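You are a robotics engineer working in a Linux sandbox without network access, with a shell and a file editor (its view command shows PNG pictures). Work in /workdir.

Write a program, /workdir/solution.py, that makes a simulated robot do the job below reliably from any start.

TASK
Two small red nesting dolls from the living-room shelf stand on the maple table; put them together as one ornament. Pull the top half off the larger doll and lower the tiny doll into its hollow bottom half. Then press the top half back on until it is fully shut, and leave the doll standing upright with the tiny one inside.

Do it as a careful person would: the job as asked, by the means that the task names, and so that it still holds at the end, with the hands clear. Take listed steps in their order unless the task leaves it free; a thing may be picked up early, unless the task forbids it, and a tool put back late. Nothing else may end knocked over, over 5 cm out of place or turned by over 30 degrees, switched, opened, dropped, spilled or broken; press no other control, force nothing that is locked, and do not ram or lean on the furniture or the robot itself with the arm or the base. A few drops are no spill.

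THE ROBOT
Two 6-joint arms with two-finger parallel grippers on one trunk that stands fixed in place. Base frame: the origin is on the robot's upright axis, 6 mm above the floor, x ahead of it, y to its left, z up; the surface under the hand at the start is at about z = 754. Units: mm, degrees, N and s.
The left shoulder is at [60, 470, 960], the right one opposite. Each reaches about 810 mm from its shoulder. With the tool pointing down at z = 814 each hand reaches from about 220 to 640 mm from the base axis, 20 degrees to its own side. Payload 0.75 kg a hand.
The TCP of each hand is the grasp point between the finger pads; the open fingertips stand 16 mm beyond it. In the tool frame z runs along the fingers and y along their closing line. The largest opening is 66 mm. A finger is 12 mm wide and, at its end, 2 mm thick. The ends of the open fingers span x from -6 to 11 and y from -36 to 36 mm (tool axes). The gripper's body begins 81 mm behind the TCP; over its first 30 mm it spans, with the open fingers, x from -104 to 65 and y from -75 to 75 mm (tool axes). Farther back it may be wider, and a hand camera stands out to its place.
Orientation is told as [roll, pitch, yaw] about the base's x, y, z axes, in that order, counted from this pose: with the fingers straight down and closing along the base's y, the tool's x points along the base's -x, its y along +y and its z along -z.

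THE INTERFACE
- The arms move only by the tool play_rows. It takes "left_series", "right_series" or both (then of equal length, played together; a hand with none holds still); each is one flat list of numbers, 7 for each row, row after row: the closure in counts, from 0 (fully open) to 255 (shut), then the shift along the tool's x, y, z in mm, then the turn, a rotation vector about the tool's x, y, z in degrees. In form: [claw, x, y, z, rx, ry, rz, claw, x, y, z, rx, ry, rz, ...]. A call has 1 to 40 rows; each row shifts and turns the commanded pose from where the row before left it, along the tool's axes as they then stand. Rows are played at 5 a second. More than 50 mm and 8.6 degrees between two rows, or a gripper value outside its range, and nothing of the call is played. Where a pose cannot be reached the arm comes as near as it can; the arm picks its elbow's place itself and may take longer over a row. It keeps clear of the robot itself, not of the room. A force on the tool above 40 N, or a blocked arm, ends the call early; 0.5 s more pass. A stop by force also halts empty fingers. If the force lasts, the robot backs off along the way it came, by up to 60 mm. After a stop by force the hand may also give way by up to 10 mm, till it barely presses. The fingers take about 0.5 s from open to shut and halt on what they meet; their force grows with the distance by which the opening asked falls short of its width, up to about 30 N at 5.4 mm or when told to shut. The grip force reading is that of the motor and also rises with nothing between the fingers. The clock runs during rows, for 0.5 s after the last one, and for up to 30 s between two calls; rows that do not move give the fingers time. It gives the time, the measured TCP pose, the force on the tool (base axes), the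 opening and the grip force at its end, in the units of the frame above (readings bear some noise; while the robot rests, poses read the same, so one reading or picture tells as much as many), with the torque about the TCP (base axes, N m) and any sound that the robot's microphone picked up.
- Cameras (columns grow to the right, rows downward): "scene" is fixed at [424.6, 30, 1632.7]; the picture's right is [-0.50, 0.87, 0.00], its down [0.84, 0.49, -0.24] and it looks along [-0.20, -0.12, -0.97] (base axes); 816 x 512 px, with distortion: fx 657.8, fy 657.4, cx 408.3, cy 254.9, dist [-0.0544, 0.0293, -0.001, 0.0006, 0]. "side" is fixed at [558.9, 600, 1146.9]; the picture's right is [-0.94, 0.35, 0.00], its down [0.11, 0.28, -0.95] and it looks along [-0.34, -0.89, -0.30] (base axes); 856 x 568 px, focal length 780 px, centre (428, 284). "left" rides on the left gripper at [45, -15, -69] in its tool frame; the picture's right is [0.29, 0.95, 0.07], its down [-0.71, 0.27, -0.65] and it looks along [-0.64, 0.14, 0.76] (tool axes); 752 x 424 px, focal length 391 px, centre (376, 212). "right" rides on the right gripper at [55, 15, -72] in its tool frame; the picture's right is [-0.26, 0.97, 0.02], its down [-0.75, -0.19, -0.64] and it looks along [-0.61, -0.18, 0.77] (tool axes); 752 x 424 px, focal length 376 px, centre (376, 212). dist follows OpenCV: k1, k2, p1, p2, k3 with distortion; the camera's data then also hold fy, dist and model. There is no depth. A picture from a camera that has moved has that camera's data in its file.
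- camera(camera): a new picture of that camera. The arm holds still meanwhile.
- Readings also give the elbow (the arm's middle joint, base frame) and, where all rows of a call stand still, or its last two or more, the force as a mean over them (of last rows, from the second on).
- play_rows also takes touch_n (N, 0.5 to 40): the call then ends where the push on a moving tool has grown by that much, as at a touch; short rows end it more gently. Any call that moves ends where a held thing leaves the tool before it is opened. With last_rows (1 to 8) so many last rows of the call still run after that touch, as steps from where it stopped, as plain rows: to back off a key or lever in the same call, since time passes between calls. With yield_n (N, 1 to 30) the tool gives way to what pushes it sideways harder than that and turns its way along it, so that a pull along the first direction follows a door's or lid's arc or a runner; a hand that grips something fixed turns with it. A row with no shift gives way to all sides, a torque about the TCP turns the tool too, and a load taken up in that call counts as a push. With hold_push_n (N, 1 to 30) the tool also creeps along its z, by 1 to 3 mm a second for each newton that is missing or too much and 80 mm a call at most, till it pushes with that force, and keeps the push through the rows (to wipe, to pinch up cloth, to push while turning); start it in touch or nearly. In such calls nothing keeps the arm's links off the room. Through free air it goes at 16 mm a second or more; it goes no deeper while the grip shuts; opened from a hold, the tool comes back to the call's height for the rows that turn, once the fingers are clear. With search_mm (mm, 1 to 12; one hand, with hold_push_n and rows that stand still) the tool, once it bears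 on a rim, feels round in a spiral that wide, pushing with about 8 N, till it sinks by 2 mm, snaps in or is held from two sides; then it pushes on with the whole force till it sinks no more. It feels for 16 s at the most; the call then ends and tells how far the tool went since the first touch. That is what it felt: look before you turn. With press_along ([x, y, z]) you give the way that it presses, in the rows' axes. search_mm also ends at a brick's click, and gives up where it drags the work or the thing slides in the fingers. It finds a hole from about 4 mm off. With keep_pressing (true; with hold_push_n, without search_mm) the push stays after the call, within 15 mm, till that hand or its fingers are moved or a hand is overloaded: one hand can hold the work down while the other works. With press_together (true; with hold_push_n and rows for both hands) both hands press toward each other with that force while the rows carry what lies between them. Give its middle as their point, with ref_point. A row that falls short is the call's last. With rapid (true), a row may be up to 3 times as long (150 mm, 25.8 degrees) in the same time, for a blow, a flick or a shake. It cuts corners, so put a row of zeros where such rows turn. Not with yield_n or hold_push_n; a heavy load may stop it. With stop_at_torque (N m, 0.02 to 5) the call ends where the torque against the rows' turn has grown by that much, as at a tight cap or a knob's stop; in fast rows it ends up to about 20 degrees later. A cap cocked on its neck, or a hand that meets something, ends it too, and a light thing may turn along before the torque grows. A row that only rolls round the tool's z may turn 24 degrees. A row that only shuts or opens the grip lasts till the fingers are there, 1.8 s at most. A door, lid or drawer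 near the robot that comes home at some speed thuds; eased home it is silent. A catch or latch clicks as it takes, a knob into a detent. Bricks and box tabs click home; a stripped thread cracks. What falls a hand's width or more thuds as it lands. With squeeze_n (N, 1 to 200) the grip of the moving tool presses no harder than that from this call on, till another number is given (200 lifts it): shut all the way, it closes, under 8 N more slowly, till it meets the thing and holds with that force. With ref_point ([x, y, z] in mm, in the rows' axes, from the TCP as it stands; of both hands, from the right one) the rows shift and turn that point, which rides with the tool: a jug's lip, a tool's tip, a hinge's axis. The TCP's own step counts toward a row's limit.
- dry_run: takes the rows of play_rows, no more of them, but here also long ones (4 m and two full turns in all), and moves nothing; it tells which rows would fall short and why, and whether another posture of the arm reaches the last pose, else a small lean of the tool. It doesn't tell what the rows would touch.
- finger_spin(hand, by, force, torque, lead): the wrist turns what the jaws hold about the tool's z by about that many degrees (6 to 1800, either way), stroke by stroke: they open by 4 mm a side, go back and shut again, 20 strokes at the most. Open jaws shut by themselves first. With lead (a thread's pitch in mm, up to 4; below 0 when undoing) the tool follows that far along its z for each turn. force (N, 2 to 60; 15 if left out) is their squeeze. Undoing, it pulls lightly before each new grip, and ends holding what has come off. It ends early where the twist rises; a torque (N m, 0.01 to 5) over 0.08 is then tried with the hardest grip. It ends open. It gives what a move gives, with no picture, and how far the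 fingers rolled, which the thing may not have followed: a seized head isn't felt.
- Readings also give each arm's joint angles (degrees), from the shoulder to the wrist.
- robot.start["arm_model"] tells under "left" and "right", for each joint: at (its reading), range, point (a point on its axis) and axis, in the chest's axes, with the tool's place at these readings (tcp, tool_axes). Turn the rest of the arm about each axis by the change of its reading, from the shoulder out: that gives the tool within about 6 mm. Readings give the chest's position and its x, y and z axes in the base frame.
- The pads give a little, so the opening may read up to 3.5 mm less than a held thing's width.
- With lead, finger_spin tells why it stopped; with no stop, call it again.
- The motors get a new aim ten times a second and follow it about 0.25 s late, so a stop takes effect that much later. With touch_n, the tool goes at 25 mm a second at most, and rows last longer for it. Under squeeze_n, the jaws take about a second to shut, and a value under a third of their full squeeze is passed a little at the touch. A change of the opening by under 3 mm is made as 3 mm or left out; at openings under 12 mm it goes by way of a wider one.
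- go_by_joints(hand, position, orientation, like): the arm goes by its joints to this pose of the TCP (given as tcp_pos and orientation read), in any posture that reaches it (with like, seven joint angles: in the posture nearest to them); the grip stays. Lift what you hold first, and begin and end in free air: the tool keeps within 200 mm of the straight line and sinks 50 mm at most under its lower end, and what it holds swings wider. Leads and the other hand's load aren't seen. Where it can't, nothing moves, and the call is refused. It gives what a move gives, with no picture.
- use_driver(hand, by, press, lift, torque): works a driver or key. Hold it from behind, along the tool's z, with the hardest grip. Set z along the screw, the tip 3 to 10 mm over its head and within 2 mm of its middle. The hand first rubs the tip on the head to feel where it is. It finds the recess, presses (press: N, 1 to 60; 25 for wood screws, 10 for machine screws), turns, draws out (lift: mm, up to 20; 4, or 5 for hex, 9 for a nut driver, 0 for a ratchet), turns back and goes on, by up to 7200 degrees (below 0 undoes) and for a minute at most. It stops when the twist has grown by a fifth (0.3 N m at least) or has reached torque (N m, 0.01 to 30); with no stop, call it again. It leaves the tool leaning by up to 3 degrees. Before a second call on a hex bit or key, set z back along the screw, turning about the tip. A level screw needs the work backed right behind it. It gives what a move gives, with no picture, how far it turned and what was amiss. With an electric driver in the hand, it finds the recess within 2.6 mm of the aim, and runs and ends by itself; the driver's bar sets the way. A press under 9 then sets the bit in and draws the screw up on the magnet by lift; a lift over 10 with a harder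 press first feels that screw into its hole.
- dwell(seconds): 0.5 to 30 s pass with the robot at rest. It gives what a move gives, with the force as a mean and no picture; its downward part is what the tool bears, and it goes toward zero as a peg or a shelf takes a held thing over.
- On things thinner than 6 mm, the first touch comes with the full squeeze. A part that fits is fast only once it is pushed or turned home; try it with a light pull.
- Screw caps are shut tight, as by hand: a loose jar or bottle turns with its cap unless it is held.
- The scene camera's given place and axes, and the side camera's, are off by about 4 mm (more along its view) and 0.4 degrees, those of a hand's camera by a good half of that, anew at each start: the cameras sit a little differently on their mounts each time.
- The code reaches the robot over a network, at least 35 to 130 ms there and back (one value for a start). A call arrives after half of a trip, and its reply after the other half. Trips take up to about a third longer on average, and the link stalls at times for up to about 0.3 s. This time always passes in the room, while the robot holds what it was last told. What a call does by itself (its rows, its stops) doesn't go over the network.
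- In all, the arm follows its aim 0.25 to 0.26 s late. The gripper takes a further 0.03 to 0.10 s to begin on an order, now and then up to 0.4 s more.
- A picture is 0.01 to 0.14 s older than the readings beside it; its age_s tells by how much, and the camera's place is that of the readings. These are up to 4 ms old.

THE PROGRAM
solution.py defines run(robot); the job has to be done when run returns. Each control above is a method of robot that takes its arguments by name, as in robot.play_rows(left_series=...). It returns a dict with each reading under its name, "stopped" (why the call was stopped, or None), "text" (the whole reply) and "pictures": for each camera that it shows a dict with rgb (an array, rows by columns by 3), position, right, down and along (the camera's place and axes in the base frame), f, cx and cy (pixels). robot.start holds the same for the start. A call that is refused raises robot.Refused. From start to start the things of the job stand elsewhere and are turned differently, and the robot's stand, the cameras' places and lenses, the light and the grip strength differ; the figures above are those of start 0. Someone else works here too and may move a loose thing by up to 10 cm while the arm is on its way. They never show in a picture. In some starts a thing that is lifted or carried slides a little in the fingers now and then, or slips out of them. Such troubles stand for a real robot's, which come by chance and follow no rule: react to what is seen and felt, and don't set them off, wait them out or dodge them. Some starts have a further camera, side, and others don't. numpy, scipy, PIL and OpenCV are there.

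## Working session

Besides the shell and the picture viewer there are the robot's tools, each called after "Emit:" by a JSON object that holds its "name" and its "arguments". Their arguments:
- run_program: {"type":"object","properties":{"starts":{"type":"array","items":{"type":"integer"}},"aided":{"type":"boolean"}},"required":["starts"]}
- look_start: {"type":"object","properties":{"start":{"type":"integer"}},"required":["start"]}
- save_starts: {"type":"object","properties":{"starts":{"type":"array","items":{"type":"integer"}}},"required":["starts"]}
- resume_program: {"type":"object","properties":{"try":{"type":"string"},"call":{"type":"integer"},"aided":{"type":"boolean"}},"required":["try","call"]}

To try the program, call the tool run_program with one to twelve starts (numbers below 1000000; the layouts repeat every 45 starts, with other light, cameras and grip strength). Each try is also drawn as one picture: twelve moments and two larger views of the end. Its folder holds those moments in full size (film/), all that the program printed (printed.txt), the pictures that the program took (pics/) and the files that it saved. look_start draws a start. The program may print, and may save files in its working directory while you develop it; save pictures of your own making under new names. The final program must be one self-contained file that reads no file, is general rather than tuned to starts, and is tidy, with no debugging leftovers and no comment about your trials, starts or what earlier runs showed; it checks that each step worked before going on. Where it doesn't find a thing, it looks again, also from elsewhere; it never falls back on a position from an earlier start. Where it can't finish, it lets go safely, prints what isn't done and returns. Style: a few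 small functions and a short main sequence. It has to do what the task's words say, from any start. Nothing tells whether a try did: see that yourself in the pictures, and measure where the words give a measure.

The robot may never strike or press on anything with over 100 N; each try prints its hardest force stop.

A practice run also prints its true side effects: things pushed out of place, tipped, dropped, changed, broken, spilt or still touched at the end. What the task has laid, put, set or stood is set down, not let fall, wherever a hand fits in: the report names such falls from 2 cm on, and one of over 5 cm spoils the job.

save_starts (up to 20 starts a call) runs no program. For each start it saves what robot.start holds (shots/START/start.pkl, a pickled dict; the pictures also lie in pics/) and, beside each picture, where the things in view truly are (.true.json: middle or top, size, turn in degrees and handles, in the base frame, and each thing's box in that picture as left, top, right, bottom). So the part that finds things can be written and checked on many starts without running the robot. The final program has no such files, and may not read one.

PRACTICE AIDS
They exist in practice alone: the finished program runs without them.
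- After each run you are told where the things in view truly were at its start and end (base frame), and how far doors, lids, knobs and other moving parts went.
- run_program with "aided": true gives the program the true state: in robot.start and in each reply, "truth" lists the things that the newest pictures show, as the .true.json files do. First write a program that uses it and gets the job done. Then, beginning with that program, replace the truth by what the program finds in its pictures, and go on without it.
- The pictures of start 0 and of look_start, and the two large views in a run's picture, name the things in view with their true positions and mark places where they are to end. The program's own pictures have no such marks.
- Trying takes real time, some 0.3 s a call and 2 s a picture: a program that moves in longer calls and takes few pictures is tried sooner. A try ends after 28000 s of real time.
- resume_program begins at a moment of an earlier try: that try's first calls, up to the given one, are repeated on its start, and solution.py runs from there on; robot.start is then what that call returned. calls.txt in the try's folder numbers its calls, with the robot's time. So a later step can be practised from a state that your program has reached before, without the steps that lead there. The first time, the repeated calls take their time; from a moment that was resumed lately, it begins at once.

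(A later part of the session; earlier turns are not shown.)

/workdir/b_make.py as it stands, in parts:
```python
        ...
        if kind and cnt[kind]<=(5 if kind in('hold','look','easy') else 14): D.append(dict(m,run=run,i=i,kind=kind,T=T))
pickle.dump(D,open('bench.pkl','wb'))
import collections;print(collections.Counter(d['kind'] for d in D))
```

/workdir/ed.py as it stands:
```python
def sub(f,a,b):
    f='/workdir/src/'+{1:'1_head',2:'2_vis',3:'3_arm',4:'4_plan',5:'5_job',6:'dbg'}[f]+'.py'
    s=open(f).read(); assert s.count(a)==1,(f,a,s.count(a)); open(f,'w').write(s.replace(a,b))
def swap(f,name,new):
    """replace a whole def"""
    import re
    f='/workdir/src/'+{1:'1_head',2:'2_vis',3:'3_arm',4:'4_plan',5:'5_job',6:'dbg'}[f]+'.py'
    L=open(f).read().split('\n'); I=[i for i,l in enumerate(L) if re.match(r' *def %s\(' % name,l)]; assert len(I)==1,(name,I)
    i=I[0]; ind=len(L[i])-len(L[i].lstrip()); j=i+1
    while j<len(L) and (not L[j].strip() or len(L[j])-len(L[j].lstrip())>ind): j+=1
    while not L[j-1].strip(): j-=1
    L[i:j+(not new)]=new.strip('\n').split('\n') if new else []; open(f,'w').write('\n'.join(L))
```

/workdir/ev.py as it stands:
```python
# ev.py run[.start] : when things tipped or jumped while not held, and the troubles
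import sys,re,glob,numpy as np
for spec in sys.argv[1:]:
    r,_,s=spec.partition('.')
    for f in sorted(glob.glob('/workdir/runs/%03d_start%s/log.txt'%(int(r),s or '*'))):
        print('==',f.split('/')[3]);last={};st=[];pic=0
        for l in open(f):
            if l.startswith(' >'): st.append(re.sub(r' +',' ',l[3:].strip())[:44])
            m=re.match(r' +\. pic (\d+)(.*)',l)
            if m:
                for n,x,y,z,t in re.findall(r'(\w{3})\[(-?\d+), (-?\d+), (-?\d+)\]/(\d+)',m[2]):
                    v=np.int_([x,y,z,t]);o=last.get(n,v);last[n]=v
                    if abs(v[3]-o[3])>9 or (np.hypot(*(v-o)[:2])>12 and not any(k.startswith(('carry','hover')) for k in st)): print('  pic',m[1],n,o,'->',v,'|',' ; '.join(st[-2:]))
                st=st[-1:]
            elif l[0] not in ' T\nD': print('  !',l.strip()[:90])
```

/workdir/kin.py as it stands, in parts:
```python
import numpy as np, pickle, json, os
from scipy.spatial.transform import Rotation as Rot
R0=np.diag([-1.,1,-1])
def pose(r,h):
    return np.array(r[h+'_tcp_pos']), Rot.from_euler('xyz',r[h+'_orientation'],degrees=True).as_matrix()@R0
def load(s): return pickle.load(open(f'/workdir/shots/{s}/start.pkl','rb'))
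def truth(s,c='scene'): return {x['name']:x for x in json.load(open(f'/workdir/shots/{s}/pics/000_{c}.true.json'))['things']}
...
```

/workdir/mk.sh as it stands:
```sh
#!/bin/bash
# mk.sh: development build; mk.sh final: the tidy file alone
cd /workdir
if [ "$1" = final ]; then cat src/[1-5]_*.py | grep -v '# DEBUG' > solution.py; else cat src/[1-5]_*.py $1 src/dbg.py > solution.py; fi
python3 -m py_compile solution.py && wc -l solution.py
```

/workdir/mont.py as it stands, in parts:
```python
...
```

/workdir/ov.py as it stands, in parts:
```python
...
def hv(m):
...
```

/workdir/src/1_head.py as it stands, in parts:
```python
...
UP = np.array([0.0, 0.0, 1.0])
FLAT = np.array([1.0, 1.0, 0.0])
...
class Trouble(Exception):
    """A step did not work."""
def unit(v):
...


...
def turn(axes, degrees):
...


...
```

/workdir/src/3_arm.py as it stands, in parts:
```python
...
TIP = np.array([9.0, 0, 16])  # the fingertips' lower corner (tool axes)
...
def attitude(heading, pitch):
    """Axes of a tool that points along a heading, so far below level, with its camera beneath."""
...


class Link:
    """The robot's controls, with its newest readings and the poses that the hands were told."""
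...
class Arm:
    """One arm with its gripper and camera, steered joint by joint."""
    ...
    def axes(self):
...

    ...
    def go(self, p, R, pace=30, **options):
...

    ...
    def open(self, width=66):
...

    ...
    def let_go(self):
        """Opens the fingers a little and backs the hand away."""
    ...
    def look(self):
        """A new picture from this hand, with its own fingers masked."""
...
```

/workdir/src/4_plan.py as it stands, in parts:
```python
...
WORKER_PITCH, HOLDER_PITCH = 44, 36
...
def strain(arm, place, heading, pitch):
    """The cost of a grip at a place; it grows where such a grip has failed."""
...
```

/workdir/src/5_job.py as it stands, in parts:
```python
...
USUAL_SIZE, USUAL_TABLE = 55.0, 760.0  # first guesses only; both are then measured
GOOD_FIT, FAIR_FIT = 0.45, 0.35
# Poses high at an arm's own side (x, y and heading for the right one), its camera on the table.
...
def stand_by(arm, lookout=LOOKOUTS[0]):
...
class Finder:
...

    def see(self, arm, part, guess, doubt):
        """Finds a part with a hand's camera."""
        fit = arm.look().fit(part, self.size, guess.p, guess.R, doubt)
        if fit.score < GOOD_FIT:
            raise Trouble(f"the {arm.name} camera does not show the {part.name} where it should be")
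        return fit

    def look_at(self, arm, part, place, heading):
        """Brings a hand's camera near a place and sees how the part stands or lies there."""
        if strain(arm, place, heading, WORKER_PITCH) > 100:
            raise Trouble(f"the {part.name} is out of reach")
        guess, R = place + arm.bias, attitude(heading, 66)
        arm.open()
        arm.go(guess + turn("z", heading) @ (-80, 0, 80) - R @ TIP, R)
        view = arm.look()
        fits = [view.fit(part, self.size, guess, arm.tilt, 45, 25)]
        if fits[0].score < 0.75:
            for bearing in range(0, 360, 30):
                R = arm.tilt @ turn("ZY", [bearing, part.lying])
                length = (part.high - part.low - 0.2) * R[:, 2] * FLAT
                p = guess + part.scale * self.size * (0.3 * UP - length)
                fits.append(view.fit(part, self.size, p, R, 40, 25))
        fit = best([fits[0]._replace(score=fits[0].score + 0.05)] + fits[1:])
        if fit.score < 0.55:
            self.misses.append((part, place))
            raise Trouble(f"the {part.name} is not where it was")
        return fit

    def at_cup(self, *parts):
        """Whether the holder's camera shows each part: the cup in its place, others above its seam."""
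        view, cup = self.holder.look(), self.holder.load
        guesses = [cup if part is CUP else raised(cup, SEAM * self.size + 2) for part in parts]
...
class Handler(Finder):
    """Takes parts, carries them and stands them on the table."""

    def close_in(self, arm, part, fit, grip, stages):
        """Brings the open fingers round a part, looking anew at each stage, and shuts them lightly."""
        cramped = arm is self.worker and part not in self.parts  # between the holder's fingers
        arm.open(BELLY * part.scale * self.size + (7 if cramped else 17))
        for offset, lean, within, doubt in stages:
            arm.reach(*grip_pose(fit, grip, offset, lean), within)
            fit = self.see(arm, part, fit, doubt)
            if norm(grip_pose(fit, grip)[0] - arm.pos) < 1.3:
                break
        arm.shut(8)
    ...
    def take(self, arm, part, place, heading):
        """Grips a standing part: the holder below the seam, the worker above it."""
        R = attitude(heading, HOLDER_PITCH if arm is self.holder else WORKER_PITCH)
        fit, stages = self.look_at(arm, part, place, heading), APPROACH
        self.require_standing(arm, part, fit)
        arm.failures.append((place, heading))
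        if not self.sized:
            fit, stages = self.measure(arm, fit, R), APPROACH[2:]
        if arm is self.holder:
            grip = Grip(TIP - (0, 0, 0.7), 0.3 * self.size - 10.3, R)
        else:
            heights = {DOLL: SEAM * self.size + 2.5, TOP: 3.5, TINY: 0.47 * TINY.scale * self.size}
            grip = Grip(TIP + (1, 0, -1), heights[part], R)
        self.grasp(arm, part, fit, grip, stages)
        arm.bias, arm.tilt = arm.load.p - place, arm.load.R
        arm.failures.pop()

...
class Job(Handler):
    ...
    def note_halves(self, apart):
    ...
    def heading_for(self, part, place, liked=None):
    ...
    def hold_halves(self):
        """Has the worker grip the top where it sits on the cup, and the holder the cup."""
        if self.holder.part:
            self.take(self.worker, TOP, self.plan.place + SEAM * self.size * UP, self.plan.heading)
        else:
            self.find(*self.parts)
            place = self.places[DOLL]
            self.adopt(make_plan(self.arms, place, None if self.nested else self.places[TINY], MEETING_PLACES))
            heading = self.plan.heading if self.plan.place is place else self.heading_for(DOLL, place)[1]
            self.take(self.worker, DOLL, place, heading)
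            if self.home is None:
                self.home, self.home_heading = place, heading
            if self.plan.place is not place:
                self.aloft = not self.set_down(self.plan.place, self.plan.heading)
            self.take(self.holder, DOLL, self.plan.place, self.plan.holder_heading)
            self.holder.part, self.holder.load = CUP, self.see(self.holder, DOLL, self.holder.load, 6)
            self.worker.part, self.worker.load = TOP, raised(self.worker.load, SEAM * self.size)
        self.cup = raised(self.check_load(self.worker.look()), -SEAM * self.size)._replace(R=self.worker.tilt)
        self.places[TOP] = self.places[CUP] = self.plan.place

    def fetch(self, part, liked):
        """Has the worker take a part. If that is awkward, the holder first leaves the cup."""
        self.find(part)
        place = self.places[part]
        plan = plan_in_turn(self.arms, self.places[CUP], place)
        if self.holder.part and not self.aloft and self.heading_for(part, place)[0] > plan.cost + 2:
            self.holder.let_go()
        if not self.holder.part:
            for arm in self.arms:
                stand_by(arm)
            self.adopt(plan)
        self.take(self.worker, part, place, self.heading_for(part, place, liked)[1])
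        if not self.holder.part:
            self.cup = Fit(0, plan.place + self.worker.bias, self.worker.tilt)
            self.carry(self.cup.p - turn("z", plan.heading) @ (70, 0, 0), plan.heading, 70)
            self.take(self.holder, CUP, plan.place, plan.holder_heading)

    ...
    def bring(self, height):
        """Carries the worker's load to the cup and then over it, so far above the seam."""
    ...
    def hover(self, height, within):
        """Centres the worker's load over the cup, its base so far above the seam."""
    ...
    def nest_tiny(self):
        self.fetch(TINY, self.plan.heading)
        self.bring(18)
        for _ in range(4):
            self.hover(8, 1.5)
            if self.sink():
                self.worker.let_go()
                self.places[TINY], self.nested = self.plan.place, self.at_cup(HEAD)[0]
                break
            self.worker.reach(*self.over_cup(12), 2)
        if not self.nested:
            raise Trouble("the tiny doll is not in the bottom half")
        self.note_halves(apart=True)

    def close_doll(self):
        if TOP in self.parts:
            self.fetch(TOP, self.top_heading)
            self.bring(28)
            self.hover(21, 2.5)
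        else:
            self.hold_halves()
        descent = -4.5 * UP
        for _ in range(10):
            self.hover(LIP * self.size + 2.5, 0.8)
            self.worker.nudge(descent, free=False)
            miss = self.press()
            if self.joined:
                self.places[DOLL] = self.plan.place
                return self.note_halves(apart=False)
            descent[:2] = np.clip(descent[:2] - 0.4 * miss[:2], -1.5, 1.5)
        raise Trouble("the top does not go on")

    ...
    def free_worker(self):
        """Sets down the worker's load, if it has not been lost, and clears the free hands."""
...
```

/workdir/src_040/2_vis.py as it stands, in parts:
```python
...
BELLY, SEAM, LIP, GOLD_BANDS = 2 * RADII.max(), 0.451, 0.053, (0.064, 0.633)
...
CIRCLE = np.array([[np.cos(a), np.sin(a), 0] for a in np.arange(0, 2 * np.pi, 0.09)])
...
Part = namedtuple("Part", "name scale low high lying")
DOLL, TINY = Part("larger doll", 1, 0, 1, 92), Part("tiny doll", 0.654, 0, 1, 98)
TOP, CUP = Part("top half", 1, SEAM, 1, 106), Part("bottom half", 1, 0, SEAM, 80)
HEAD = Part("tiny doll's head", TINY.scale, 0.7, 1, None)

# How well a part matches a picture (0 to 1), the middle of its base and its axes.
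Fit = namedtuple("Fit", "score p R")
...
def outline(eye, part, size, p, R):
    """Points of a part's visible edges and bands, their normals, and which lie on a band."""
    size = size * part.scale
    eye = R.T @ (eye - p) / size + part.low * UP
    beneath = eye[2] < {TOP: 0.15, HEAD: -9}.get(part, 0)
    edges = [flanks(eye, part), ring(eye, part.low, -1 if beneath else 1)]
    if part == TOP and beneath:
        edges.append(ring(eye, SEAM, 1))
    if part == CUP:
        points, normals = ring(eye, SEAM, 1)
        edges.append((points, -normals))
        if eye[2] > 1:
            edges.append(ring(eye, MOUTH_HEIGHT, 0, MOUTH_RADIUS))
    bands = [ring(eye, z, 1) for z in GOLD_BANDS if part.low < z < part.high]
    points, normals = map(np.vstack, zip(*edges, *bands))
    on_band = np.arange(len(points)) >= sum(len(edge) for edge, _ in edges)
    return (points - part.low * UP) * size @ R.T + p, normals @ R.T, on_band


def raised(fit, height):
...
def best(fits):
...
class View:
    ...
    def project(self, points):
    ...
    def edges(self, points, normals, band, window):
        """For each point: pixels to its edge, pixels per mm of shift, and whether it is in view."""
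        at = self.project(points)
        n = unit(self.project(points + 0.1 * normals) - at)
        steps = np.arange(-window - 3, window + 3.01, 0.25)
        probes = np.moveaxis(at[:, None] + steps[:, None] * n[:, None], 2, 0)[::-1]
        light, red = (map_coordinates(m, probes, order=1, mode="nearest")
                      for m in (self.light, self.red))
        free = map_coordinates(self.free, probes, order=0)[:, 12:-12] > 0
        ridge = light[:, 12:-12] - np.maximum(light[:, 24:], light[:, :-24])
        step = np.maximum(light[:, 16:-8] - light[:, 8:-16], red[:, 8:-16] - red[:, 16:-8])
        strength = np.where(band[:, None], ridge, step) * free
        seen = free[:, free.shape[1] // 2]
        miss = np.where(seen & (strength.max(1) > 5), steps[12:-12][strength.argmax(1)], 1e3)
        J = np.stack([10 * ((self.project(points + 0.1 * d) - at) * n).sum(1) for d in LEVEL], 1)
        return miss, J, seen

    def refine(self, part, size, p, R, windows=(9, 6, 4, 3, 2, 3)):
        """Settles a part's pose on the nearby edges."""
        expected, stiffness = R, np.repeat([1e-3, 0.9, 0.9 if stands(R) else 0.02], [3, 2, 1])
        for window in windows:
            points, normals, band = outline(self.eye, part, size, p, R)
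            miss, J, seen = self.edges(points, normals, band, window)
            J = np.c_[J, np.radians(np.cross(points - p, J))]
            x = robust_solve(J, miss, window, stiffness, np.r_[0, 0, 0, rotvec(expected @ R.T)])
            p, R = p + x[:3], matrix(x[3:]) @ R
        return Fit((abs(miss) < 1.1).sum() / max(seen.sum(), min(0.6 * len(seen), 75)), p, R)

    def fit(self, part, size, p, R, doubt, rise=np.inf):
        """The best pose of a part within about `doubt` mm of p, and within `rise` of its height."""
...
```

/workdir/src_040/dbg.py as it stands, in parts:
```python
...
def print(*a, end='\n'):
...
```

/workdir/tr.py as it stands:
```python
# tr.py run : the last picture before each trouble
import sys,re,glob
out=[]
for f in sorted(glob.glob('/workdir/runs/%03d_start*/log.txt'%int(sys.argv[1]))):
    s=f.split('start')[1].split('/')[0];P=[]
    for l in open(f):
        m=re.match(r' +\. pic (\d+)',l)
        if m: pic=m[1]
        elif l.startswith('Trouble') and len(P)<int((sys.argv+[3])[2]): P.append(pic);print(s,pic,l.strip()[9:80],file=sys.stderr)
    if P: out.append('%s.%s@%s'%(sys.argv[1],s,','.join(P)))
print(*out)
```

```bash
cd /workdir && cat > e.py <<'EOF'
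from ed import *
sub(2,'''            points, normals, band = outline(self.eye, part, size, p, R)
            miss, J, seen''','''            points, normals, band = outline(self.eye, part, size, p, R)
            if len(points) < 10 or (p - self.eye) @ self.axes[2] < 30:
                return Fit(0, p, R)
            miss, J, seen''')
sub(2,"np.repeat([1e-3, 0.9,","np.repeat([0.01, 0.9,")
EOF
python3 e.py
export OMP_NUM_THREADS=1 OPENBLAS_NUM_THREADS=1
for v in "S0,K,REV=10,.5,.5" "S0,K,REV,TH,BW=10,.5,.5,4,2" "S0,K,REV,TH,BW,TAN=10,.5,.5,3,2,(-1.5,0,1.5)" "S0,K,REV,TH,BW=6,.7,.5,4,2"; do echo "== $v"; python3 b_run.py p1.py "$v" | cut -c1-108; done
```

```text
== S0,K,REV=10,.5,.5
easy     n 121 pos [0.22 0.73 0.83] neg [0.15 0.25 0.37]
look     n  35 pos [0.49 0.51 0.64] neg [0. 0. 0.]
hold     n  78 pos [0.43 0.5  0.66] neg [0.17 0.24 0.29]
fartop   n 227 pos [0.   0.41 0.63] neg [0.22 0.3  0.47] err80 [0.6  0.61 1.46] gross 9/207 40.1@31:0.36 41.
fartin   n  59 pos [0.48 0.61 0.76] neg [0.23 0.3  0.35] err80 [0.33 0.36 0.4 ] gross 0/42 
neartop  n 227 pos [0.29 0.37 0.62] neg [0.17 0.31 0.4 ] err80 [0.8  0.85 3.31] gross 14/207 35.0@17:0.32 35
neartin  n  59 pos [0.15 0.26 0.77] neg [0.17 0.29 0.31] err80 [0.62 1.32 2.21] gross 0/42 
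65 s
== S0,K,REV,TH,BW=10,.5,.5,4,2
easy     n 121 pos [0.19 0.75 0.85] neg [0.19 0.28 0.44]
look     n  35 pos [0.5  0.52 0.66] neg [0. 0. 0.]
hold     n  78 pos [0.49 0.55 0.68] neg [0.21 0.28 0.31]
fartop   n 227 pos [0.   0.43 0.66] neg [0.25 0.32 0.49] err80 [0.63 0.61 1.42] gross 9/207 40.1@31:0.34 41.
fartin   n  59 pos [0.49 0.62 0.77] neg [0.26 0.4  0.48] err80 [0.33 0.33 0.36] gross 0/42 
neartop  n 227 pos [0.29 0.4  0.65] neg [0.19 0.36 0.45] err80 [0.72 0.86 3.4 ] gross 15/207 35.0@17:0.36 35
neartin  n  59 pos [0.15 0.26 0.77] neg [0.19 0.31 0.39] err80 [0.63 1.35 2.2 ] gross 0/42 
63 s
== S0,K,REV,TH,BW,TAN=10,.5,.5,3,2,(-1.5,0,1.5)
easy     n 121 pos [0.19 0.75 0.85] neg [0.21 0.32 0.44]
look     n  35 pos [0.54 0.57 0.68] neg [0. 0. 0.]
hold     n  78 pos [0.52 0.54 0.69] neg [0.22 0.27 0.33]
fartop   n 227 pos [0.   0.41 0.67] neg [0.25 0.34 0.44] err80 [0.63 0.6  1.34] gross 10/207 40.1@31:0.35 41
fartin   n  59 pos [0.5  0.62 0.77] neg [0.28 0.45 0.5 ] err80 [0.39 0.28 0.43] gross 0/42 
neartop  n 227 pos [0.31 0.44 0.66] neg [0.22 0.36 0.49] err80 [0.72 0.87 3.63] gross 16/207 35.0@17:0.37 35
neartin  n  59 pos [0.15 0.26 0.8 ] neg [0.23 0.36 0.42] err80 [0.59 1.41 3.31] gross 4/42 36.0@30:0.15 36.0
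119 s
== S0,K,REV,TH,BW=6,.7,.5,4,2
easy     n 121 pos [0.14 0.75 0.86] neg [0.19 0.29 0.44]
look     n  35 pos [0.51 0.53 0.66] neg [0. 0. 0.]
hold     n  78 pos [0.48 0.54 0.7 ] neg [0.2  0.29 0.33]
fartop   n 227 pos [0.   0.41 0.65] neg [0.25 0.32 0.48] err80 [0.64 0.57 1.36] gross 10/207 40.1@31:0.37 40
fartin   n  59 pos [0.5  0.67 0.77] neg [0.28 0.42 0.49] err80 [0.37 0.34 0.33] gross 0/42 
neartop  n 227 pos [0.29 0.41 0.66] neg [0.19 0.35 0.47] err80 [0.78 0.94 3.42] gross 18/207 35.0@17:0.35 35
neartin  n  59 pos [0.15 0.25 0.77] neg [0.18 0.34 0.39] err80 [0.75 1.36 2.56] gross 1/42 35.0@36:0.20
88 s
```

```bash
cd /workdir && cat t_lie.py | head -30; cat > t_cal2.py <<'EOF'
import kin,sys,glob,pickle
out=[]
for src in ('src_040','src'):
    for f in ('1_head','2_vis','3_arm'): exec(open('%s/%s.py'%(src,f)).read())
    A=[]
    for s in range(0,50):
        class Rb: start=kin.load(s)
        A+=[Arm(Link(Rb,None),n).camera_shift for n in('left','right')]
    out.append(np.array(A))
d=out[1]-out[0];np.set_printoptions(precision=2,suppress=True);print(out[0].std(0),out[1].std(0),d.mean(0),d.std(0),np.sort(norm(d,axis=1))[-6:],np.argsort(norm(d,axis=1))[-6:])
EOF
cat > e.py <<'EOF'
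from ed import *
sub(2,'''        step = np.maximum(light[:, 16:-8] - light[:, 8:-16], red[:, 8:-16] - red[:, 16:-8])
        strength = np.where(band[:, None], ridge, step) * free
        seen = free[:, free.shape[1] // 2]
        miss = np.where(seen & (strength.max(1) > 5), steps[12:-12][strength.argmax(1)], 1e3)
''','''        darker, redder = light[:, 16:-8] - light[:, 8:-16], red[:, 8:-16] - red[:, 16:-8]
        step = np.max([darker, -darker / 2, redder], axis=0)
        strength = np.where(band[:, None], 1.5 * ridge, step) * free
        peaks = strength * (strength >= np.maximum(cv2.dilate(strength, np.ones((1, 9))), 5))
        merit = peaks / (peaks + 10) * (2 - (steps[12:-12] / window) ** 2)
        seen = free[:, free.shape[1] // 2]
        miss = np.where(seen & peaks.any(1), steps[12:-12][merit.argmax(1)], 1e3)
''')
EOF
python3 e.py; export OMP_NUM_THREADS=1 OPENBLAS_NUM_THREADS=1; python3 t_cal2.py
cat > q.py <<'EOF'
from ov import *
for d in pickle.load(open('bench.pkl','rb')):
    if d['kind']=='head':
        v=hv(d);f=d['fits'][-1];r=v.fit(HEAD,*f[1:5]);T=d['T'];H=f[1]
        inside='sma' in T and norm(np.subtract(T['sma']['centre'],T['sec']['centre']))<14;cov=norm(np.subtract(T['top']['centre'],T['sec']['centre']))<35
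        g=Fit(0,f[2],f[3]);l=unit(np.cross(UP,g.p-v.eye))
        red=lambda P:np.median(map_coordinates(v.redness,v.project(P).T[::-1],order=1))
        a=red([raised(g,z).p+x*l for z in(3,5,7) for x in range(-4,5)]);b=red([raised(g,z).p+x*l for z in(-8,-6,-4) for x in range(-9,10)]);c=red([raised(g,z).p+x*l for z in(3,5,7) for x in(-13,-12,-11,11,12,13)])
        print(d['run'],d['i'],'TOP' if cov else 'head' if inside else 'empty','%.2f  %.2f %.2f %.2f'%(r.score,a,a-b,a-c),end=' | ')
EOF
python3 q.py
```

```text
from ov import *
import time
ims=[];L=[]
for run in sys.argv[1:]:
    for i,m in [(i,m) for i,m in enumerate(pics(run)) if len(m['fits'])>5][:4]:
        v=hv(m);t=time.time();F=[v.fit(Part(*f[0]),*f[1:5],25) for f in m['fits']];f=best(F);print(run,i,'%.1fs'%(time.time()-t),*['%.2f'%f.score for f in F])
        ims.append(draw(m,v,[(*m['fits'][0][:2],f)]*2,130));L.append('%s %d %.2f'%(run,i,f[0]))
mont(ims,4,300,'pics/m.png',L)
[2.25 1.56 2.54] [2.25 1.56 2.55] [-0.  0.  0.] [0.01 0.   0.01] [0.03 0.03 0.03 0.03 0.04 0.08] [48 17 61 59 39 71]
35.0 28 empty 0.50  0.06 -0.07 0.01 | 35.0 43 head 0.81  0.36 0.24 0.31 | 35.39 35 head 0.80  0.23 0.17 0.26 | 35.4 34 head 0.64  0.21 0.15 0.22 | 35.8 35 head 0.74  0.23 0.15 0.21 | 36.0 41 head 0.71  0.38 0.25 0.35 | 36.7 35 head 0.75  0.19 0.12 0.23 | 40.1 48 head 0.78  0.29 0.27 0.32 | 40.8 39 head 0.61  0.20 0.09 0.18 | 41.12 74 head 0.82  0.29 0.19 0.31 | 46.13 43 head 0.70  0.40 0.29 0.38 | 46.14 41 head 0.68  0.24 0.11 0.10 | 46.14 43 head 0.69  0.26 0.13 0.13 | 46.15 36 head 0.67  0.20 0.12 0.27 | 46.16 17 TOP 0.48  0.22 0.03 0.10 | 46.16 50 head 0.72  0.33 0.17 0.22 | 46.17 36 head 0.83  0.37 0.20 0.30 | 46.18 28 empty 0.60  0.21 -0.00 0.10 | 46.19 38 head 0.73  0.28 0.14 0.23 | 46.22 32 TOP 0.22  0.13 0.00 0.03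 | 46.22 44 TOP 0.24  0.13 -0.01 0.02 | 46.22 63 TOP 0.29  0.13 -0.01 0.03 | 46.22 75 TOP 0.27  0.13 -0.02 0.01 | 46.22 103 TOP 0.26  0.18 0.01 0.08 | 46.23 15 TOP 0.36  0.18 0.01 0.06 | 46.23 37 empty 0.58  0.19 0.01 -0.01 | 46.24 36 head 0.90  0.20 0.13 0.22 | 46.25 36 head 0.85  0.26 0.16 0.30 | 
```

```bash
cd /workdir && cat > q.py <<'EOF'
from ov import *
for d in pickle.load(open('bench.pkl','rb')):
    if d['kind']=='head':
        v=hv(d);f=d['fits'][-1];T=d['T'];H=f[1]
        inside='sma' in T and norm(np.subtract(T['sma']['centre'],T['sec']['centre']))<14;cov=norm(np.subtract(T['top']['centre'],T['sec']['centre']))<35
        g=raised(Fit(0,f[2],f[3]),5).p;ring=CIRCLE@v.axes
        a,b=(map_coordinates(v.redness,v.project(g+r*ring).T[::-1],order=1) for r in(3,14))
        if not cov: print(d['run'],d['i'],'head' if inside else 'EMPTY','%.2f %.2f'%(np.median(a)-np.median(b),a.mean()-b.mean()),end=' | ')
EOF
python3 q.py
```

```text
35.0 28 EMPTY -0.00 -0.00 | 35.0 43 head 0.27 0.19 | 35.39 35 head 0.23 0.19 | 35.4 34 head 0.24 0.18 | 35.8 35 head 0.21 0.17 | 36.0 41 head 0.34 0.29 | 36.7 35 head 0.21 0.19 | 40.1 48 head 0.37 0.32 | 40.8 39 head 0.20 0.17 | 41.12 74 head 0.29 0.22 | 46.13 43 head 0.39 0.30 | 46.14 41 head 0.15 0.13 | 46.14 43 head 0.15 0.14 | 46.15 36 head 0.28 0.22 | 46.16 50 head 0.22 0.19 | 46.17 36 head 0.27 0.22 | 46.18 28 EMPTY 0.10 0.02 | 46.19 38 head 0.21 0.20 | 46.23 37 EMPTY 0.06 0.02 | 46.24 36 head 0.22 0.20 | 46.25 36 head 0.30 0.24 | 
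```

```bash
cd /workdir && cat > e.py <<'EOF'
from ed import *
sub(2,'''HEAD = Part("tiny doll's head", TINY.scale, 0.7, 1, None)
''','')
sub(2,"beneath = eye[2] < {TOP: 0.15, HEAD: -9}.get(part, 0)","beneath = eye[2] < (0.15 if part == TOP else 0)")
swap(2,'clutter','''
    def redness_at(self, points):
        return map_coordinates(self.redness, self.project(points).T[::-1], order=1)

    def shows_head(self, place):
        """Whether a place is clearly redder than what is round it."""
        inner, outer = (self.redness_at(place + r * CIRCLE @ self.axes).mean() for r in (3, 14))
        print("   head %.2f" % (inner - outer))  # DEBUG
        return inner > outer + 0.06

    def clutter(self, place):
        """A cost that grows as the table round a place is less evenly coloured."""
        around = [place + (x, y, 0) for x, y in product(range(-25, 26, 5), repeat=2)]
        return min((self.redness_at(around).std() / 0.08) ** 2, 3)
''')
sub(5,"GOOD_FIT, FAIR_FIT = 0.45, 0.35","GOOD_FIT, FAIR_FIT = 0.6, 0.39  # scores that tell what a thing is, and where a known one is")
swap(5,'see','''
    def see(self, arm, part, guess, doubt):
        """Finds a part with a hand's camera, searching more widely if need be."""
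        view = arm.look()
        fit = view.fit(part, self.size, guess.p, guess.R, doubt)
        if fit.score < 0.5:
            fit = best([fit, view.fit(part, self.size, guess.p, guess.R, 2 * doubt)])
        if fit.score < FAIR_FIT:
            raise Trouble(f"the {arm.name} camera does not show the {part.name} where it should be")
        return fit
''')
swap(5,'look_at','''
    def look_at(self, arm, part, place, heading):
        """Brings a hand's camera near a place and sees how the part stands or lies there."""
        if strain(arm, place, heading, WORKER_PITCH) > 100:
            raise Trouble(f"the {part.name} is out of reach")
        guess, R, rise = place + arm.bias, attitude(heading, 66), 40 * part.scale
        arm.open()
        arm.go(guess + turn("z", heading) @ (-80, 0, 80) - R @ TIP, R)
        if part is self.worker.part:
            return self.see(arm, part, Fit(0, guess, arm.tilt), 40)
        view = arm.look()
        fits = [view.fit(part, self.size, guess, arm.tilt, 45, rise)]
        if fits[0].score < 0.75:
            for bearing in range(0, 360, 30):
                R = arm.tilt @ turn("ZY", [bearing, part.lying])
                length = (part.high - part.low - 0.2) * R[:, 2] * FLAT
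                p = guess + part.scale * self.size * (0.3 * UP - length)
                fits.append(view.fit(part, self.size, p, R, 40, rise))
        fit = best([fits[0]._replace(score=fits[0].score + 0.05)] + fits[1:])
        if fit.score < GOOD_FIT:
            self.misses.append((part, place))
            raise Trouble(f"the {part.name} is not where it was")
        return fit
''')
swap(5,'at_cup','''
    def tiny_in_cup(self):
        return self.holder.look().shows_head(raised(self.holder.load, SEAM * self.size + 7).p)
''')
sub(5,"self.plan.place, self.at_cup(HEAD)[0]","self.plan.place, self.tiny_in_cup()")
sub(5,'''            heights = {DOLL: SEAM * self.size + 2.5, TOP''','''            heights = {DOLL: SEAM * self.size + self.above_seam, TOP''')
sub(5,'''    """Takes parts, carries them and stands them on the table."""
''','''    """Takes parts, carries them and stands them on the table."""

    above_seam = 2.5  # where the worker grips the larger doll
''')
sub(5,'''            self.take(self.worker, DOLL, place, heading)
            if self.home is None:
                self.home, self.home_heading = place, heading
''','''            was_joined = self.joined
            self.take(self.worker, DOLL, place, heading)
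            if self.home is None:
                self.home, self.home_heading = place, heading
            if was_joined and not self.joined:
                self.above_seam += 1.5
                raise Trouble("the fingers have gripped the seam")
''')
sub(5,'''            self.holder.part, self.holder.load = CUP, self.see(self.holder, DOLL, self.holder.load, 6)
''','''            self.holder.part = CUP
            with suppress(Trouble):
                self.holder.load = self.see(self.holder, DOLL, self.holder.load, 5)
''')
sub(5,"@ (70, 0, 0), plan.heading, 70)","@ (70, 0, 0), plan.heading, 48)")
sub(5,'''            self.bring(28)
            self.hover(21, 2.5)''','''            self.bring(24)
            self.hover(21, 2.5)''')
swap(5,'recover','''
    def take_stock(self, afresh):
        """Sees what is on or in the held cup. The holder keeps it only where that helps."""
        view, cup = self.holder.look(), self.holder.load
        upright, covered = (view.fit(part, self.size, raised(cup, part.low * self.size).p, cup.R, 5).score > limit
                            for part, limit in ((CUP, FAIR_FIT), (TOP, 0.5)))
        self.joined = self.joined and (covered or not upright)
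        if not covered and norm((self.places[TINY] - self.plan.place) * FLAT) < 25:
            self.nested = self.nested or self.tiny_in_cup()
        self.note_halves(apart=not covered and not self.joined)
        if (afresh or covered or not upright) and not self.aloft:
            self.holder.let_go()
            stand_by(self.holder)

    def recover(self, afresh):
        """After trouble: frees the worker and finds out how far the job has got."""
        for arm in self.arms:
            arm.practice[:] = 0
            if arm.part and arm.width < 8:
                self.places[arm.part] = np.r_[(arm.load.p - arm.bias)[:2], USUAL_TABLE]
                arm.part = None
        if self.joined:
            self.note_halves(apart=False)
        self.free_worker()
        if self.holder.part:
            self.take_stock(afresh)
        elif DOLL in self.parts and not self.joined:
            place = self.places[TOP] = self.places[CUP] = self.places[DOLL]
            try:
                self.look_at(self.worker, DOLL, place, self.heading_for(DOLL, place)[1])
            except Trouble:
                self.note_halves(apart=True)
''')
EOF
python3 e.py && ./mk.sh && python3 t_lie.py 46.20 46.14 41.12 36.1 36.33 | cut -c1-100
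```

```text
1283 solution.py
46.20 3 5.7s 0.75 0.45 0.46 0.30 0.20 0.26 0.17 0.43 0.53 0.28 0.24 0.17 0.22
46.20 12 5.9s 0.66 0.29 0.37 0.53 0.47 0.29 0.42 0.31 0.36 0.50 0.37 0.27 0.26
46.20 15 5.7s 0.50 0.40 0.33 0.47 0.37 0.30 0.36 0.39 0.37 0.38 0.26 0.30 0.37
46.20 18 5.8s 0.46 0.42 0.43 0.50 0.33 0.28 0.34 0.37 0.33 0.41 0.33 0.23 0.30
46.14 3 6.2s 0.67 0.23 0.27 0.34 0.35 0.21 0.19 0.20 0.23 0.39 0.36 0.22 0.21
46.14 10 6.0s 0.63 0.30 0.31 0.30 0.55 0.35 0.31 0.31 0.33 0.33 0.36 0.43 0.43
46.14 13 5.0s 0.69 0.27 0.24 0.39 0.37 0.29 0.30 0.23 0.27 0.47 0.35 0.20 0.22
46.14 17 3.8s 0.61 0.28 0.27 0.28 0.57 0.33 0.30 0.34 0.35 0.36 0.53 0.38 0.46
41.12 11 3.7s 0.62 0.28 0.24 0.39 0.52 0.33 0.31 0.34 0.35 0.33 0.39 0.34 0.28
41.12 27 4.9s 0.61 0.33 0.28 0.37 0.53 0.35 0.34 0.41 0.28 0.32 0.45 0.40 0.26
41.12 43 3.7s 0.34 0.45 0.42 0.44 0.48 0.45 0.45 0.35 0.35 0.35 0.41 0.84 0.82
41.12 51 3.7s 0.39 0.42 0.50 0.49 0.51 0.45 0.34 0.36 0.43 0.41 0.91 0.89 0.54
36.1 11 3.5s 0.63 0.33 0.37 0.51 0.55 0.34 0.33 0.40 0.33 0.35 0.40 0.34 0.35
36.1 24 3.5s 0.05 0.49 0.55 0.55 0.50 0.59 0.38 0.51 0.37 0.55 0.89 0.50 0.41
36.1 28 4.4s 0.45 0.37 0.36 0.58 0.50 0.46 0.33 0.44 0.39 0.44 0.80 0.79 0.38
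36.33 12 3.9s 0.66 0.34 0.34 0.36 0.37 0.44 0.28 0.30 0.26 0.38 0.47 0.43 0.28
36.33 25 3.6s 0.38 0.32 0.48 0.42 0.53 0.86 0.31 0.36 0.31 0.39 0.42 0.44 0.51
36.33 30 4.0s 0.26 0.44 0.43 0.43 0.82 0.82 0.37 0.35 0.31 0.34 0.41 0.44 0.47
36.33 35 4.0s 0.31 0.44 0.44 0.45 0.84 0.86 0.36 0.31 0.38 0.43 0.45 0.44 0.52
```

Emit:
{"name": "run_program", "arguments": {"starts": [14,18,20,22,23,8,33,26], "aided": true}}

```text
start 14: the program ran to its end; ended at 305 s after 232 calls; force stops 0; side effects: none; picture: runs/047_start14/film.png
truly, at the start (base frame, mm): second smallest nesting doll middle [409.0, 9.0, 768.0], turned 95.0 degrees; smallest nesting doll middle [451.0, -114.0, 772.0], turned 11.0 degrees; top of the second smallest nesting doll middle [409.0, 9.0, 794.0], turned 95.0 degrees; poetry book middle [510.0, -327.0, 788.0], turned 86.0 degrees; travel book middle [511.0, -327.0, 767.0], turned 99.0 degrees; tea timer middle [697.0, 161.0, 817.0], turned 84.0 degrees; tumbler middle [653.0, 309.0, 801.0], turned 107.0 degrees
truly, at the end (base frame, mm): second smallest nesting doll middle [408.0, 8.0, 768.0], turned 93.0 degrees; smallest nesting doll middle [408.0, 7.0, 776.0], turned 9.0 degrees; poetry book middle [510.0, -327.0, 788.0], turned 86.0 degrees; travel book middle [511.0, -327.0, 767.0], turned 99.0 degrees; top of the second smallest nesting doll middle [408.0, 8.0, 794.0], turned 98.0 degrees; tumbler middle [653.0, 309.0, 801.0], turned 107.0 degrees
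pop 65.8; Trouble: the tiny doll has slid in the right hand; snap 265.8; Done: the doll stands shut, with the tiny one inside.

start 18: the program ran to its end; ended at 260 s after 211 calls; force stops 0; side effects: none; picture: runs/047_start18/film.png
truly, at the start (base frame, mm): second smallest nesting doll middle [499.0, 42.0, 769.0], turned 70.0 degrees; smallest nesting doll middle [570.0, -145.0, 773.0], turned -91.0 degrees; top of the second smallest nesting doll middle [499.0, 42.0, 796.0], turned 70.0 degrees; tumbler middle [596.0, 321.0, 801.0], turned 81.0 degrees; poetry book middle [609.0, -285.0, 788.0], turned 62.0 degrees; tea timer middle [755.0, 179.0, 817.0], turned 88.0 degrees; travel book middle [609.0, -286.0, 767.0], turned 75.0 degrees
truly, at the end (base frame, mm): second smallest nesting doll middle [497.0, 41.0, 769.0], turned 67.0 degrees; smallest nesting doll middle [495.0, 42.0, 778.0], turned -82.0 degrees; tumbler middle [596.0, 321.0, 801.0], turned 81.0 degrees; top of the second smallest nesting doll middle [497.0, 41.0, 796.0], turned 68.0 degrees; poetry book middle [609.0, -285.0, 788.0], turned 62.0 degrees; travel book middle [609.0, -286.0, 767.0], turned 75.0 degrees
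pop 58.2; Trouble: the right camera does not show the tiny doll where it should be; snap 227.2; Done: the doll stands shut, with the tiny one inside.

start 20: the program ran to its end; ended at 242 s after 207 calls; force stops 0; side effects: none; picture: runs/047_start20/film.png
truly, at the start (base frame, mm): second smallest nesting doll middle [409.0, 63.0, 767.0], turned 80.0 degrees; smallest nesting doll middle [394.0, -34.0, 771.0], turned 129.0 degrees; top of the second smallest nesting doll middle [409.0, 63.0, 792.0], turned 80.0 degrees; tumbler middle [558.0, 320.0, 800.0], turned 89.0 degrees; tea timer middle [684.0, 244.0, 816.0], turned 89.0 degrees; mug middle [552.0, 495.0, 801.0], turned 145.0 degrees; poetry book middle [540.0, -227.0, 787.0], turned 72.0 degrees; travel book middle [541.0, -227.0, 766.0], turned 85.0 degrees; teaspoon middle [664.0, 390.0, 761.0], turned 78.0 degrees
truly, at the end (base frame, mm): second smallest nesting doll middle [404.0, 67.0, 767.0], turned 79.0 degrees; smallest nesting doll middle [404.0, 66.0, 775.0], turned -177.0 degrees; top of the second smallest nesting doll middle [404.0, 67.0, 792.0], turned 84.0 degrees; poetry book middle [540.0, -227.0, 787.0], turned 72.0 degrees; travel book middle [541.0, -227.0, 766.0], turned 85.0 degrees; tumbler middle [558.0, 320.0, 800.0], turned 89.0 degrees; tea timer middle [684.0, 244.0, 816.0], turned 89.0 degrees; napkin middle [574.0, -523.0, 756.0], its own corners [[680.0, -620.0, 754.0], [680.0, -614.0, 756.0], [672.0, -616.0, 757.0], [669.0, -619.0, 758.0]], 26% lying open
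pop 65.6; Trouble: the right camera does not show the tiny doll where it should be; snap 211.7; Done: the doll stands shut, with the tiny one inside.

start 22: the program ran to its end; ended at 373 s after 329 calls; force stops 0; side effects: none; picture: runs/047_start22/film.png
truly, at the start (base frame, mm): second smallest nesting doll middle [420.0, 55.0, 771.0], turned 73.0 degrees; smallest nesting doll middle [322.0, 37.0, 775.0], turned -53.0 degrees; top of the second smallest nesting doll middle [420.0, 55.0, 796.0], turned 73.0 degrees; tumbler middle [516.0, 340.0, 804.0], turned 88.0 degrees; tea timer middle [604.0, 262.0, 821.0], turned 136.0 degrees; poetry book middle [577.0, -204.0, 791.0], turned 39.0 degrees; travel book middle [577.0, -204.0, 770.0], turned 52.0 degrees; teaspoon middle [641.0, 370.0, 765.0], turned 103.0 degrees
truly, at the end (base frame, mm): second smallest nesting doll middle [426.0, 50.0, 771.0], turned 73.0 degrees; smallest nesting doll middle [428.0, 49.0, 779.0], turned -18.0 degrees; tumbler middle [516.0, 340.0, 804.0], turned 88.0 degrees; top of the second smallest nesting doll middle [426.0, 50.0, 796.0], turned 66.0 degrees; poetry book middle [577.0, -204.0, 791.0], turned 39.0 degrees; tea timer middle [604.0, 262.0, 821.0], turned 136.0 degrees; travel book middle [577.0, -204.0, 770.0], turned 52.0 degrees; teaspoon middle [641.0, 370.0, 765.0], turned 103.0 degrees
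pop 71.4; Trouble: the top half has slid in the right hand; snap 340.6; Done: the doll stands shut, with the tiny one inside.

start 23: the program ran to its end; ended at 235 s after 182 calls; force stops 0; side effects: none; picture: runs/047_start23/film.png
truly, at the start (base frame, mm): second smallest nesting doll middle [423.0, 10.0, 776.0], turned 77.0 degrees; smallest nesting doll middle [548.0, -17.0, 780.0], turned 48.0 degrees; top of the second smallest nesting doll middle [423.0, 10.0, 801.0], turned 77.0 degrees; poetry book middle [546.0, -313.0, 796.0], turned 85.0 degrees; travel book middle [546.0, -313.0, 775.0], turned 98.0 degrees; tumbler middle [562.0, 296.0, 809.0], turned 134.0 degrees; tea timer middle [655.0, 159.0, 825.0], turned 84.0 degrees
truly, at the end (base frame, mm): second smallest nesting doll middle [424.0, 9.0, 776.0], turned 75.0 degrees; smallest nesting doll middle [424.0, 9.0, 784.0], turned 49.0 degrees; poetry book middle [546.0, -313.0, 796.0], turned 85.0 degrees; travel book middle [546.0, -313.0, 775.0], turned 98.0 degrees; tumbler middle [562.0, 296.0, 809.0], turned 134.0 degrees; top of the second smallest nesting doll middle [424.0, 9.0, 801.0], turned 72.0 degrees; mug middle [630.0, 402.0, 810.0], turned -102.0 degrees; tea timer middle [655.0, 159.0, 825.0], turned 84.0 degrees; mug middle [578.0, 576.0, 810.0], turned 137.0 degrees
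pop 66.9; snap 201.2; Done: the doll stands shut, with the tiny one inside.

start 8: the program ran to its end; ended at 223 s after 175 calls; force stops 0; side effects: none; picture: runs/047_start8/film.png
truly, at the start (base frame, mm): second smallest nesting doll middle [439.0, -27.0, 768.0], turned 79.0 degrees; smallest nesting doll middle [306.0, -121.0, 773.0], turned 137.0 degrees; top of the second smallest nesting doll middle [439.0, -27.0, 796.0], turned 79.0 degrees; poetry book middle [563.0, -354.0, 787.0], turned 102.0 degrees; travel book middle [563.0, -354.0, 766.0], turned 115.0 degrees; tea timer middle [692.0, 147.0, 816.0], turned 87.0 degrees; tumbler middle [633.0, 266.0, 800.0], turned 124.0 degrees
truly, at the end (base frame, mm): second smallest nesting doll middle [441.0, -26.0, 768.0], turned 80.0 degrees; smallest nesting doll middle [441.0, -25.0, 777.0], turned 131.0 degrees; poetry book middle [563.0, -354.0, 787.0], turned 102.0 degrees; top of the second smallest nesting doll middle [441.0, -26.0, 796.0], turned 80.0 degrees; travel book middle [563.0, -354.0, 766.0], turned 115.0 degrees; tumbler middle [633.0, 266.0, 800.0], turned 124.0 degrees; mug middle [605.0, 411.0, 801.0], turned 175.0 degrees; mug middle [574.0, 530.0, 801.0], turned 169.0 degrees
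pop 71.8; snap 188.6; Done: the doll stands shut, with the tiny one inside.

start 33: the program ran to its end; ended at 704 s after 426 calls; force stops 0; side effects: nesting doll tipped; nesting doll on the floor; nesting doll was pushed out of place; nesting doll was dropped, not set down; picture: runs/047_start33/film.png
truly, at the start (base frame, mm): second smallest nesting doll middle [573.0, -672.0, 778.0], turned 48.0 degrees; smallest nesting doll middle [570.0, -616.0, 782.0], turned 149.0 degrees; poetry book middle [457.0, -1043.0, 796.0], turned 58.0 degrees; travel book middle [457.0, -1044.0, 775.0], turned 71.0 degrees
truly, at the end (base frame, mm): second smallest nesting doll middle [548.0, -46.0, 19.0], turned 123.0 degrees; smallest nesting doll middle [570.0, -616.0, 782.0], turned 149.0 degrees
t camera does not show the larger doll where it should be; Trouble: the tiny doll is not where it was; Trouble: the tiny doll is not where it was; Trouble: the tiny doll is not where it was; Trouble: the tiny doll is not where it was; Trouble: the tiny doll is not where it was; Trouble: the tiny doll is not where it was; Trouble: the tiny doll is not where it was; Not done: the tiny doll is not inside the larger one.

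start 26: the program ran to its end; ended at 207 s after 173 calls; force stops 0; side effects: none; picture: runs/047_start26/film.png
truly, at the start (base frame, mm): second smallest nesting doll middle [441.0, 51.0, 781.0], turned 101.0 degrees; smallest nesting doll middle [361.0, -56.0, 785.0], turned 129.0 degrees; top of the second smallest nesting doll middle [441.0, 51.0, 805.0], turned 101.0 degrees; tumbler middle [582.0, 333.0, 814.0], turned 37.0 degrees; tea timer middle [681.0, 191.0, 830.0], turned 132.0 degrees; mug middle [580.0, 509.0, 815.0], turned 169.0 degrees
truly, at the end (base frame, mm): second smallest nesting doll middle [442.0, 50.0, 781.0], turned 96.0 degrees; smallest nesting doll middle [442.0, 51.0, 788.0], turned 125.0 degrees; top of the second smallest nesting doll middle [442.0, 50.0, 805.0], turned 96.0 degrees; tumbler middle [582.0, 333.0, 814.0], turned 37.0 degrees; mug middle [580.0, 509.0, 815.0], turned 169.0 degrees; poetry book middle [671.0, -287.0, 801.0], turned 72.0 degrees; tea timer middle [681.0, 191.0, 830.0], turned 132.0 degrees; travel book middle [672.0, -287.0, 780.0], turned 85.0 degrees
pop 67.8; snap 176.1; Done: the doll stands shut, with the tiny one inside.
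```

```bash
cd /workdir && python3 ev.py 47.33 47.14 47.22 | head -24; ./L 47.33 'took H' 26 | cut -c1-140; ./L 47.22 | grep -B7 -A12 'has slid' | cut -c1-170; python3 ov.py $(python3 tr.py 47 1 2>/dev/null)
```

```text
== 047_start33
  pic 17 sec [494 -86 771   1] -> [548 -46  19  76] | set_down [ 571.4 -674.9 760.0] 10 ; carry [ 564.5 -681.5 754.1] 10 58
  ! Not done: the tiny doll is not inside the larger one.
== 047_start14
== 047_start22
  pic 38 sec [425  53 772   0] -> [427  52 774  16] | hover 8 1.5
  pic 38 sma [425  52 786   1] -> [428  49 781  16] | hover 8 1.5
  pic 59 top [435  59 801   9] -> [435  61 802  19] | hover 5.3 0.8
  pic 64 top [474 -19 776  18] -> [471 -29 773   0] | carry [474.2 -18.8 761.2] 80 48
 took H 59.9 w 32.2 bias [-5.3 -4.6 -0.3]
 > set_down [500.0 -80.0 760.0] 75
 > carry [494.7 -84.6 759.7] 75 58
 . r 54.3 [561.8 -678.1 864.3] w 32.2 F [2 0 -10]
 . r 61.3 [488.9 -91.4 850.9] w 32.2 F [-14 -9 3]
 . pic 12 sec[490,-88,821]/2 sma[570,-616,782]/0 top[491,-88,849]/2
 . fit larger doll 0.91 [489.4 -87.9 804.3] moved [-0.6 0.9 0.6] tilt [0.0 1.9] H 59.9
 . held [29.3 -0.1 36.4] [0.5 -1.6] 32.2
 . r 63.4 [491.8 -92.0 804.6] w 32.2 F [-11 -6 7]
 . r 64.8 [490.5 -90.2 806.0] w 32.2 F [14 7 -9]
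 . r 66.2 [491.6 -91.1 807.9] w 32.2 F [1 0 -9]
 . r 67.2 [491.7 -88.7 811.7] w 32.2 F [7 3 -9]
 . r 68.2 [493.6 -88.8 814.7] w 32.2 F [-7 -4 0]
 . r 69.8 [491.5 -89.7 803.8] w 32.2 F [2 0 5]
 . r 70.8 [493.0 -89.1 804.3] w 32.2 F [6 3 -5]
 . r 71.8 [493.1 -90.9 798.1] w 32.2 F [-14 -6 5]
 . r 72.8 [492.5 -89.7 798.1] w 32.2 F [8 5 -2]
 . r 73.8 [492.2 -89.7 793.1] w 32.2 F [-5 -3 4]
 . r 74.8 [492.5 -89.8 790.8] w 32.2 F [-9 -5 6]
 . r 75.8 [492.3 -90.0 787.0] w 32.2 F [-12 -9 5]
 . r 76.8 [492.2 -90.5 800.6] w 32.2 F [12 9 -12]
 > take left larger doll [500.0 -80.0 760.0] -75
 . l 77.8 [286.8 -33.4 975.1] w 66.1 F [0 1 -1]
 . l 82.8 [479.2 -0.2 852.9] w 66.1 F [-21 19 0]
 . pic 13 sec[494,-86,771]/1 sma[570,-616,782]/0 top[494,-86,799]/1
 . fit larger doll 0.63 [490.7 -91.5 750.4] moved [-9.3 -11.5 -9.6] tilt [-2.9 -0.6] H 59.9
 H [-1.7 13.2 20.7] [-1 0] 0.69 0.23 W [-2.2 3.2 19.1] [-1 2] 0.84 0.47 = [-2.8 0.7 20.3] sec[427,52,774]/15 sma[428,49,781]/15 top[429,59,816]/0
 H [8.8 0.4 19.2] [-1 0] 0.67 0.19 W [1.7 2.2 19.0] [-1 2] 0.82 0.41 = [0.9 -0.1 20.0] sec[427,52,774]/15 sma[428,48,781]/15 top[433,57,817]/0
 > hover 5.3 0.8
 H [10.7 -2.2 18.7] [-2 0] 0.68 0.17 W [0.4 -1.7 21.3] [-1 3] 0.86 0.39 = [0.8 -0.5 20.8] sec[427,52,774]/15 sma[428,48,781]/15 top[433,57,817]/0
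 H [-9.9 -18.4 16.2] [-5 2] 0.16 0.14 W [-7.4 -10.3 12.5] [-10 -2] 0.71 0.41 = [-3.8 -2.0 8.7] sec[429,54,773]/13 sma[432,52,780]/13 top[433,57,801]/8
 H [4.7 -8.0 2.6] [-6 3] 0.55 0.20 W [-0.1 0.4 2.7] [-8 0] 0.84 0.42 = [-0.5 -0.4 3.3] sec[431,56,773]/11 sma[434,54,780]/11 top[435,60,800]/9
 H [5.4 -9.1 4.1] [-8 3] 0.52 0.16 W [0.7 -0.1 2.1] [-7 2] 0.85 0.43 = [0.2 -1.7 2.6] sec[431,55,773]/11 sma[434,54,781]/11 top[435,59,801]/9
Trouble: the top half has slid in the right hand
 > recover
 survey
 > set_down [463.3 -27.2 760.0] 80
 > carry [474.2 -18.8 761.2] 80 48
 > find top half
 survey [462 -34 21] top [461 -34]
 > take right top half [461.5 -34.1 760.0] 80
 light top half -1.1
 took H 52.6 w 27.6 bias [11.0 8.3 1.0]
 > bring 24
 > carry [451.9 17.0 765.2] 80 43.7
 H [21.5 -42.7 26.9] [-1 -1] 0.65 0.10 W [20.4 -34.9 28.9] [-5 -6] 0.93 0.56 = [19.8 -36.4 29.5] sec[427,52,774]/11 sma[430,50,781]/11 top[450,17,820]/0
```

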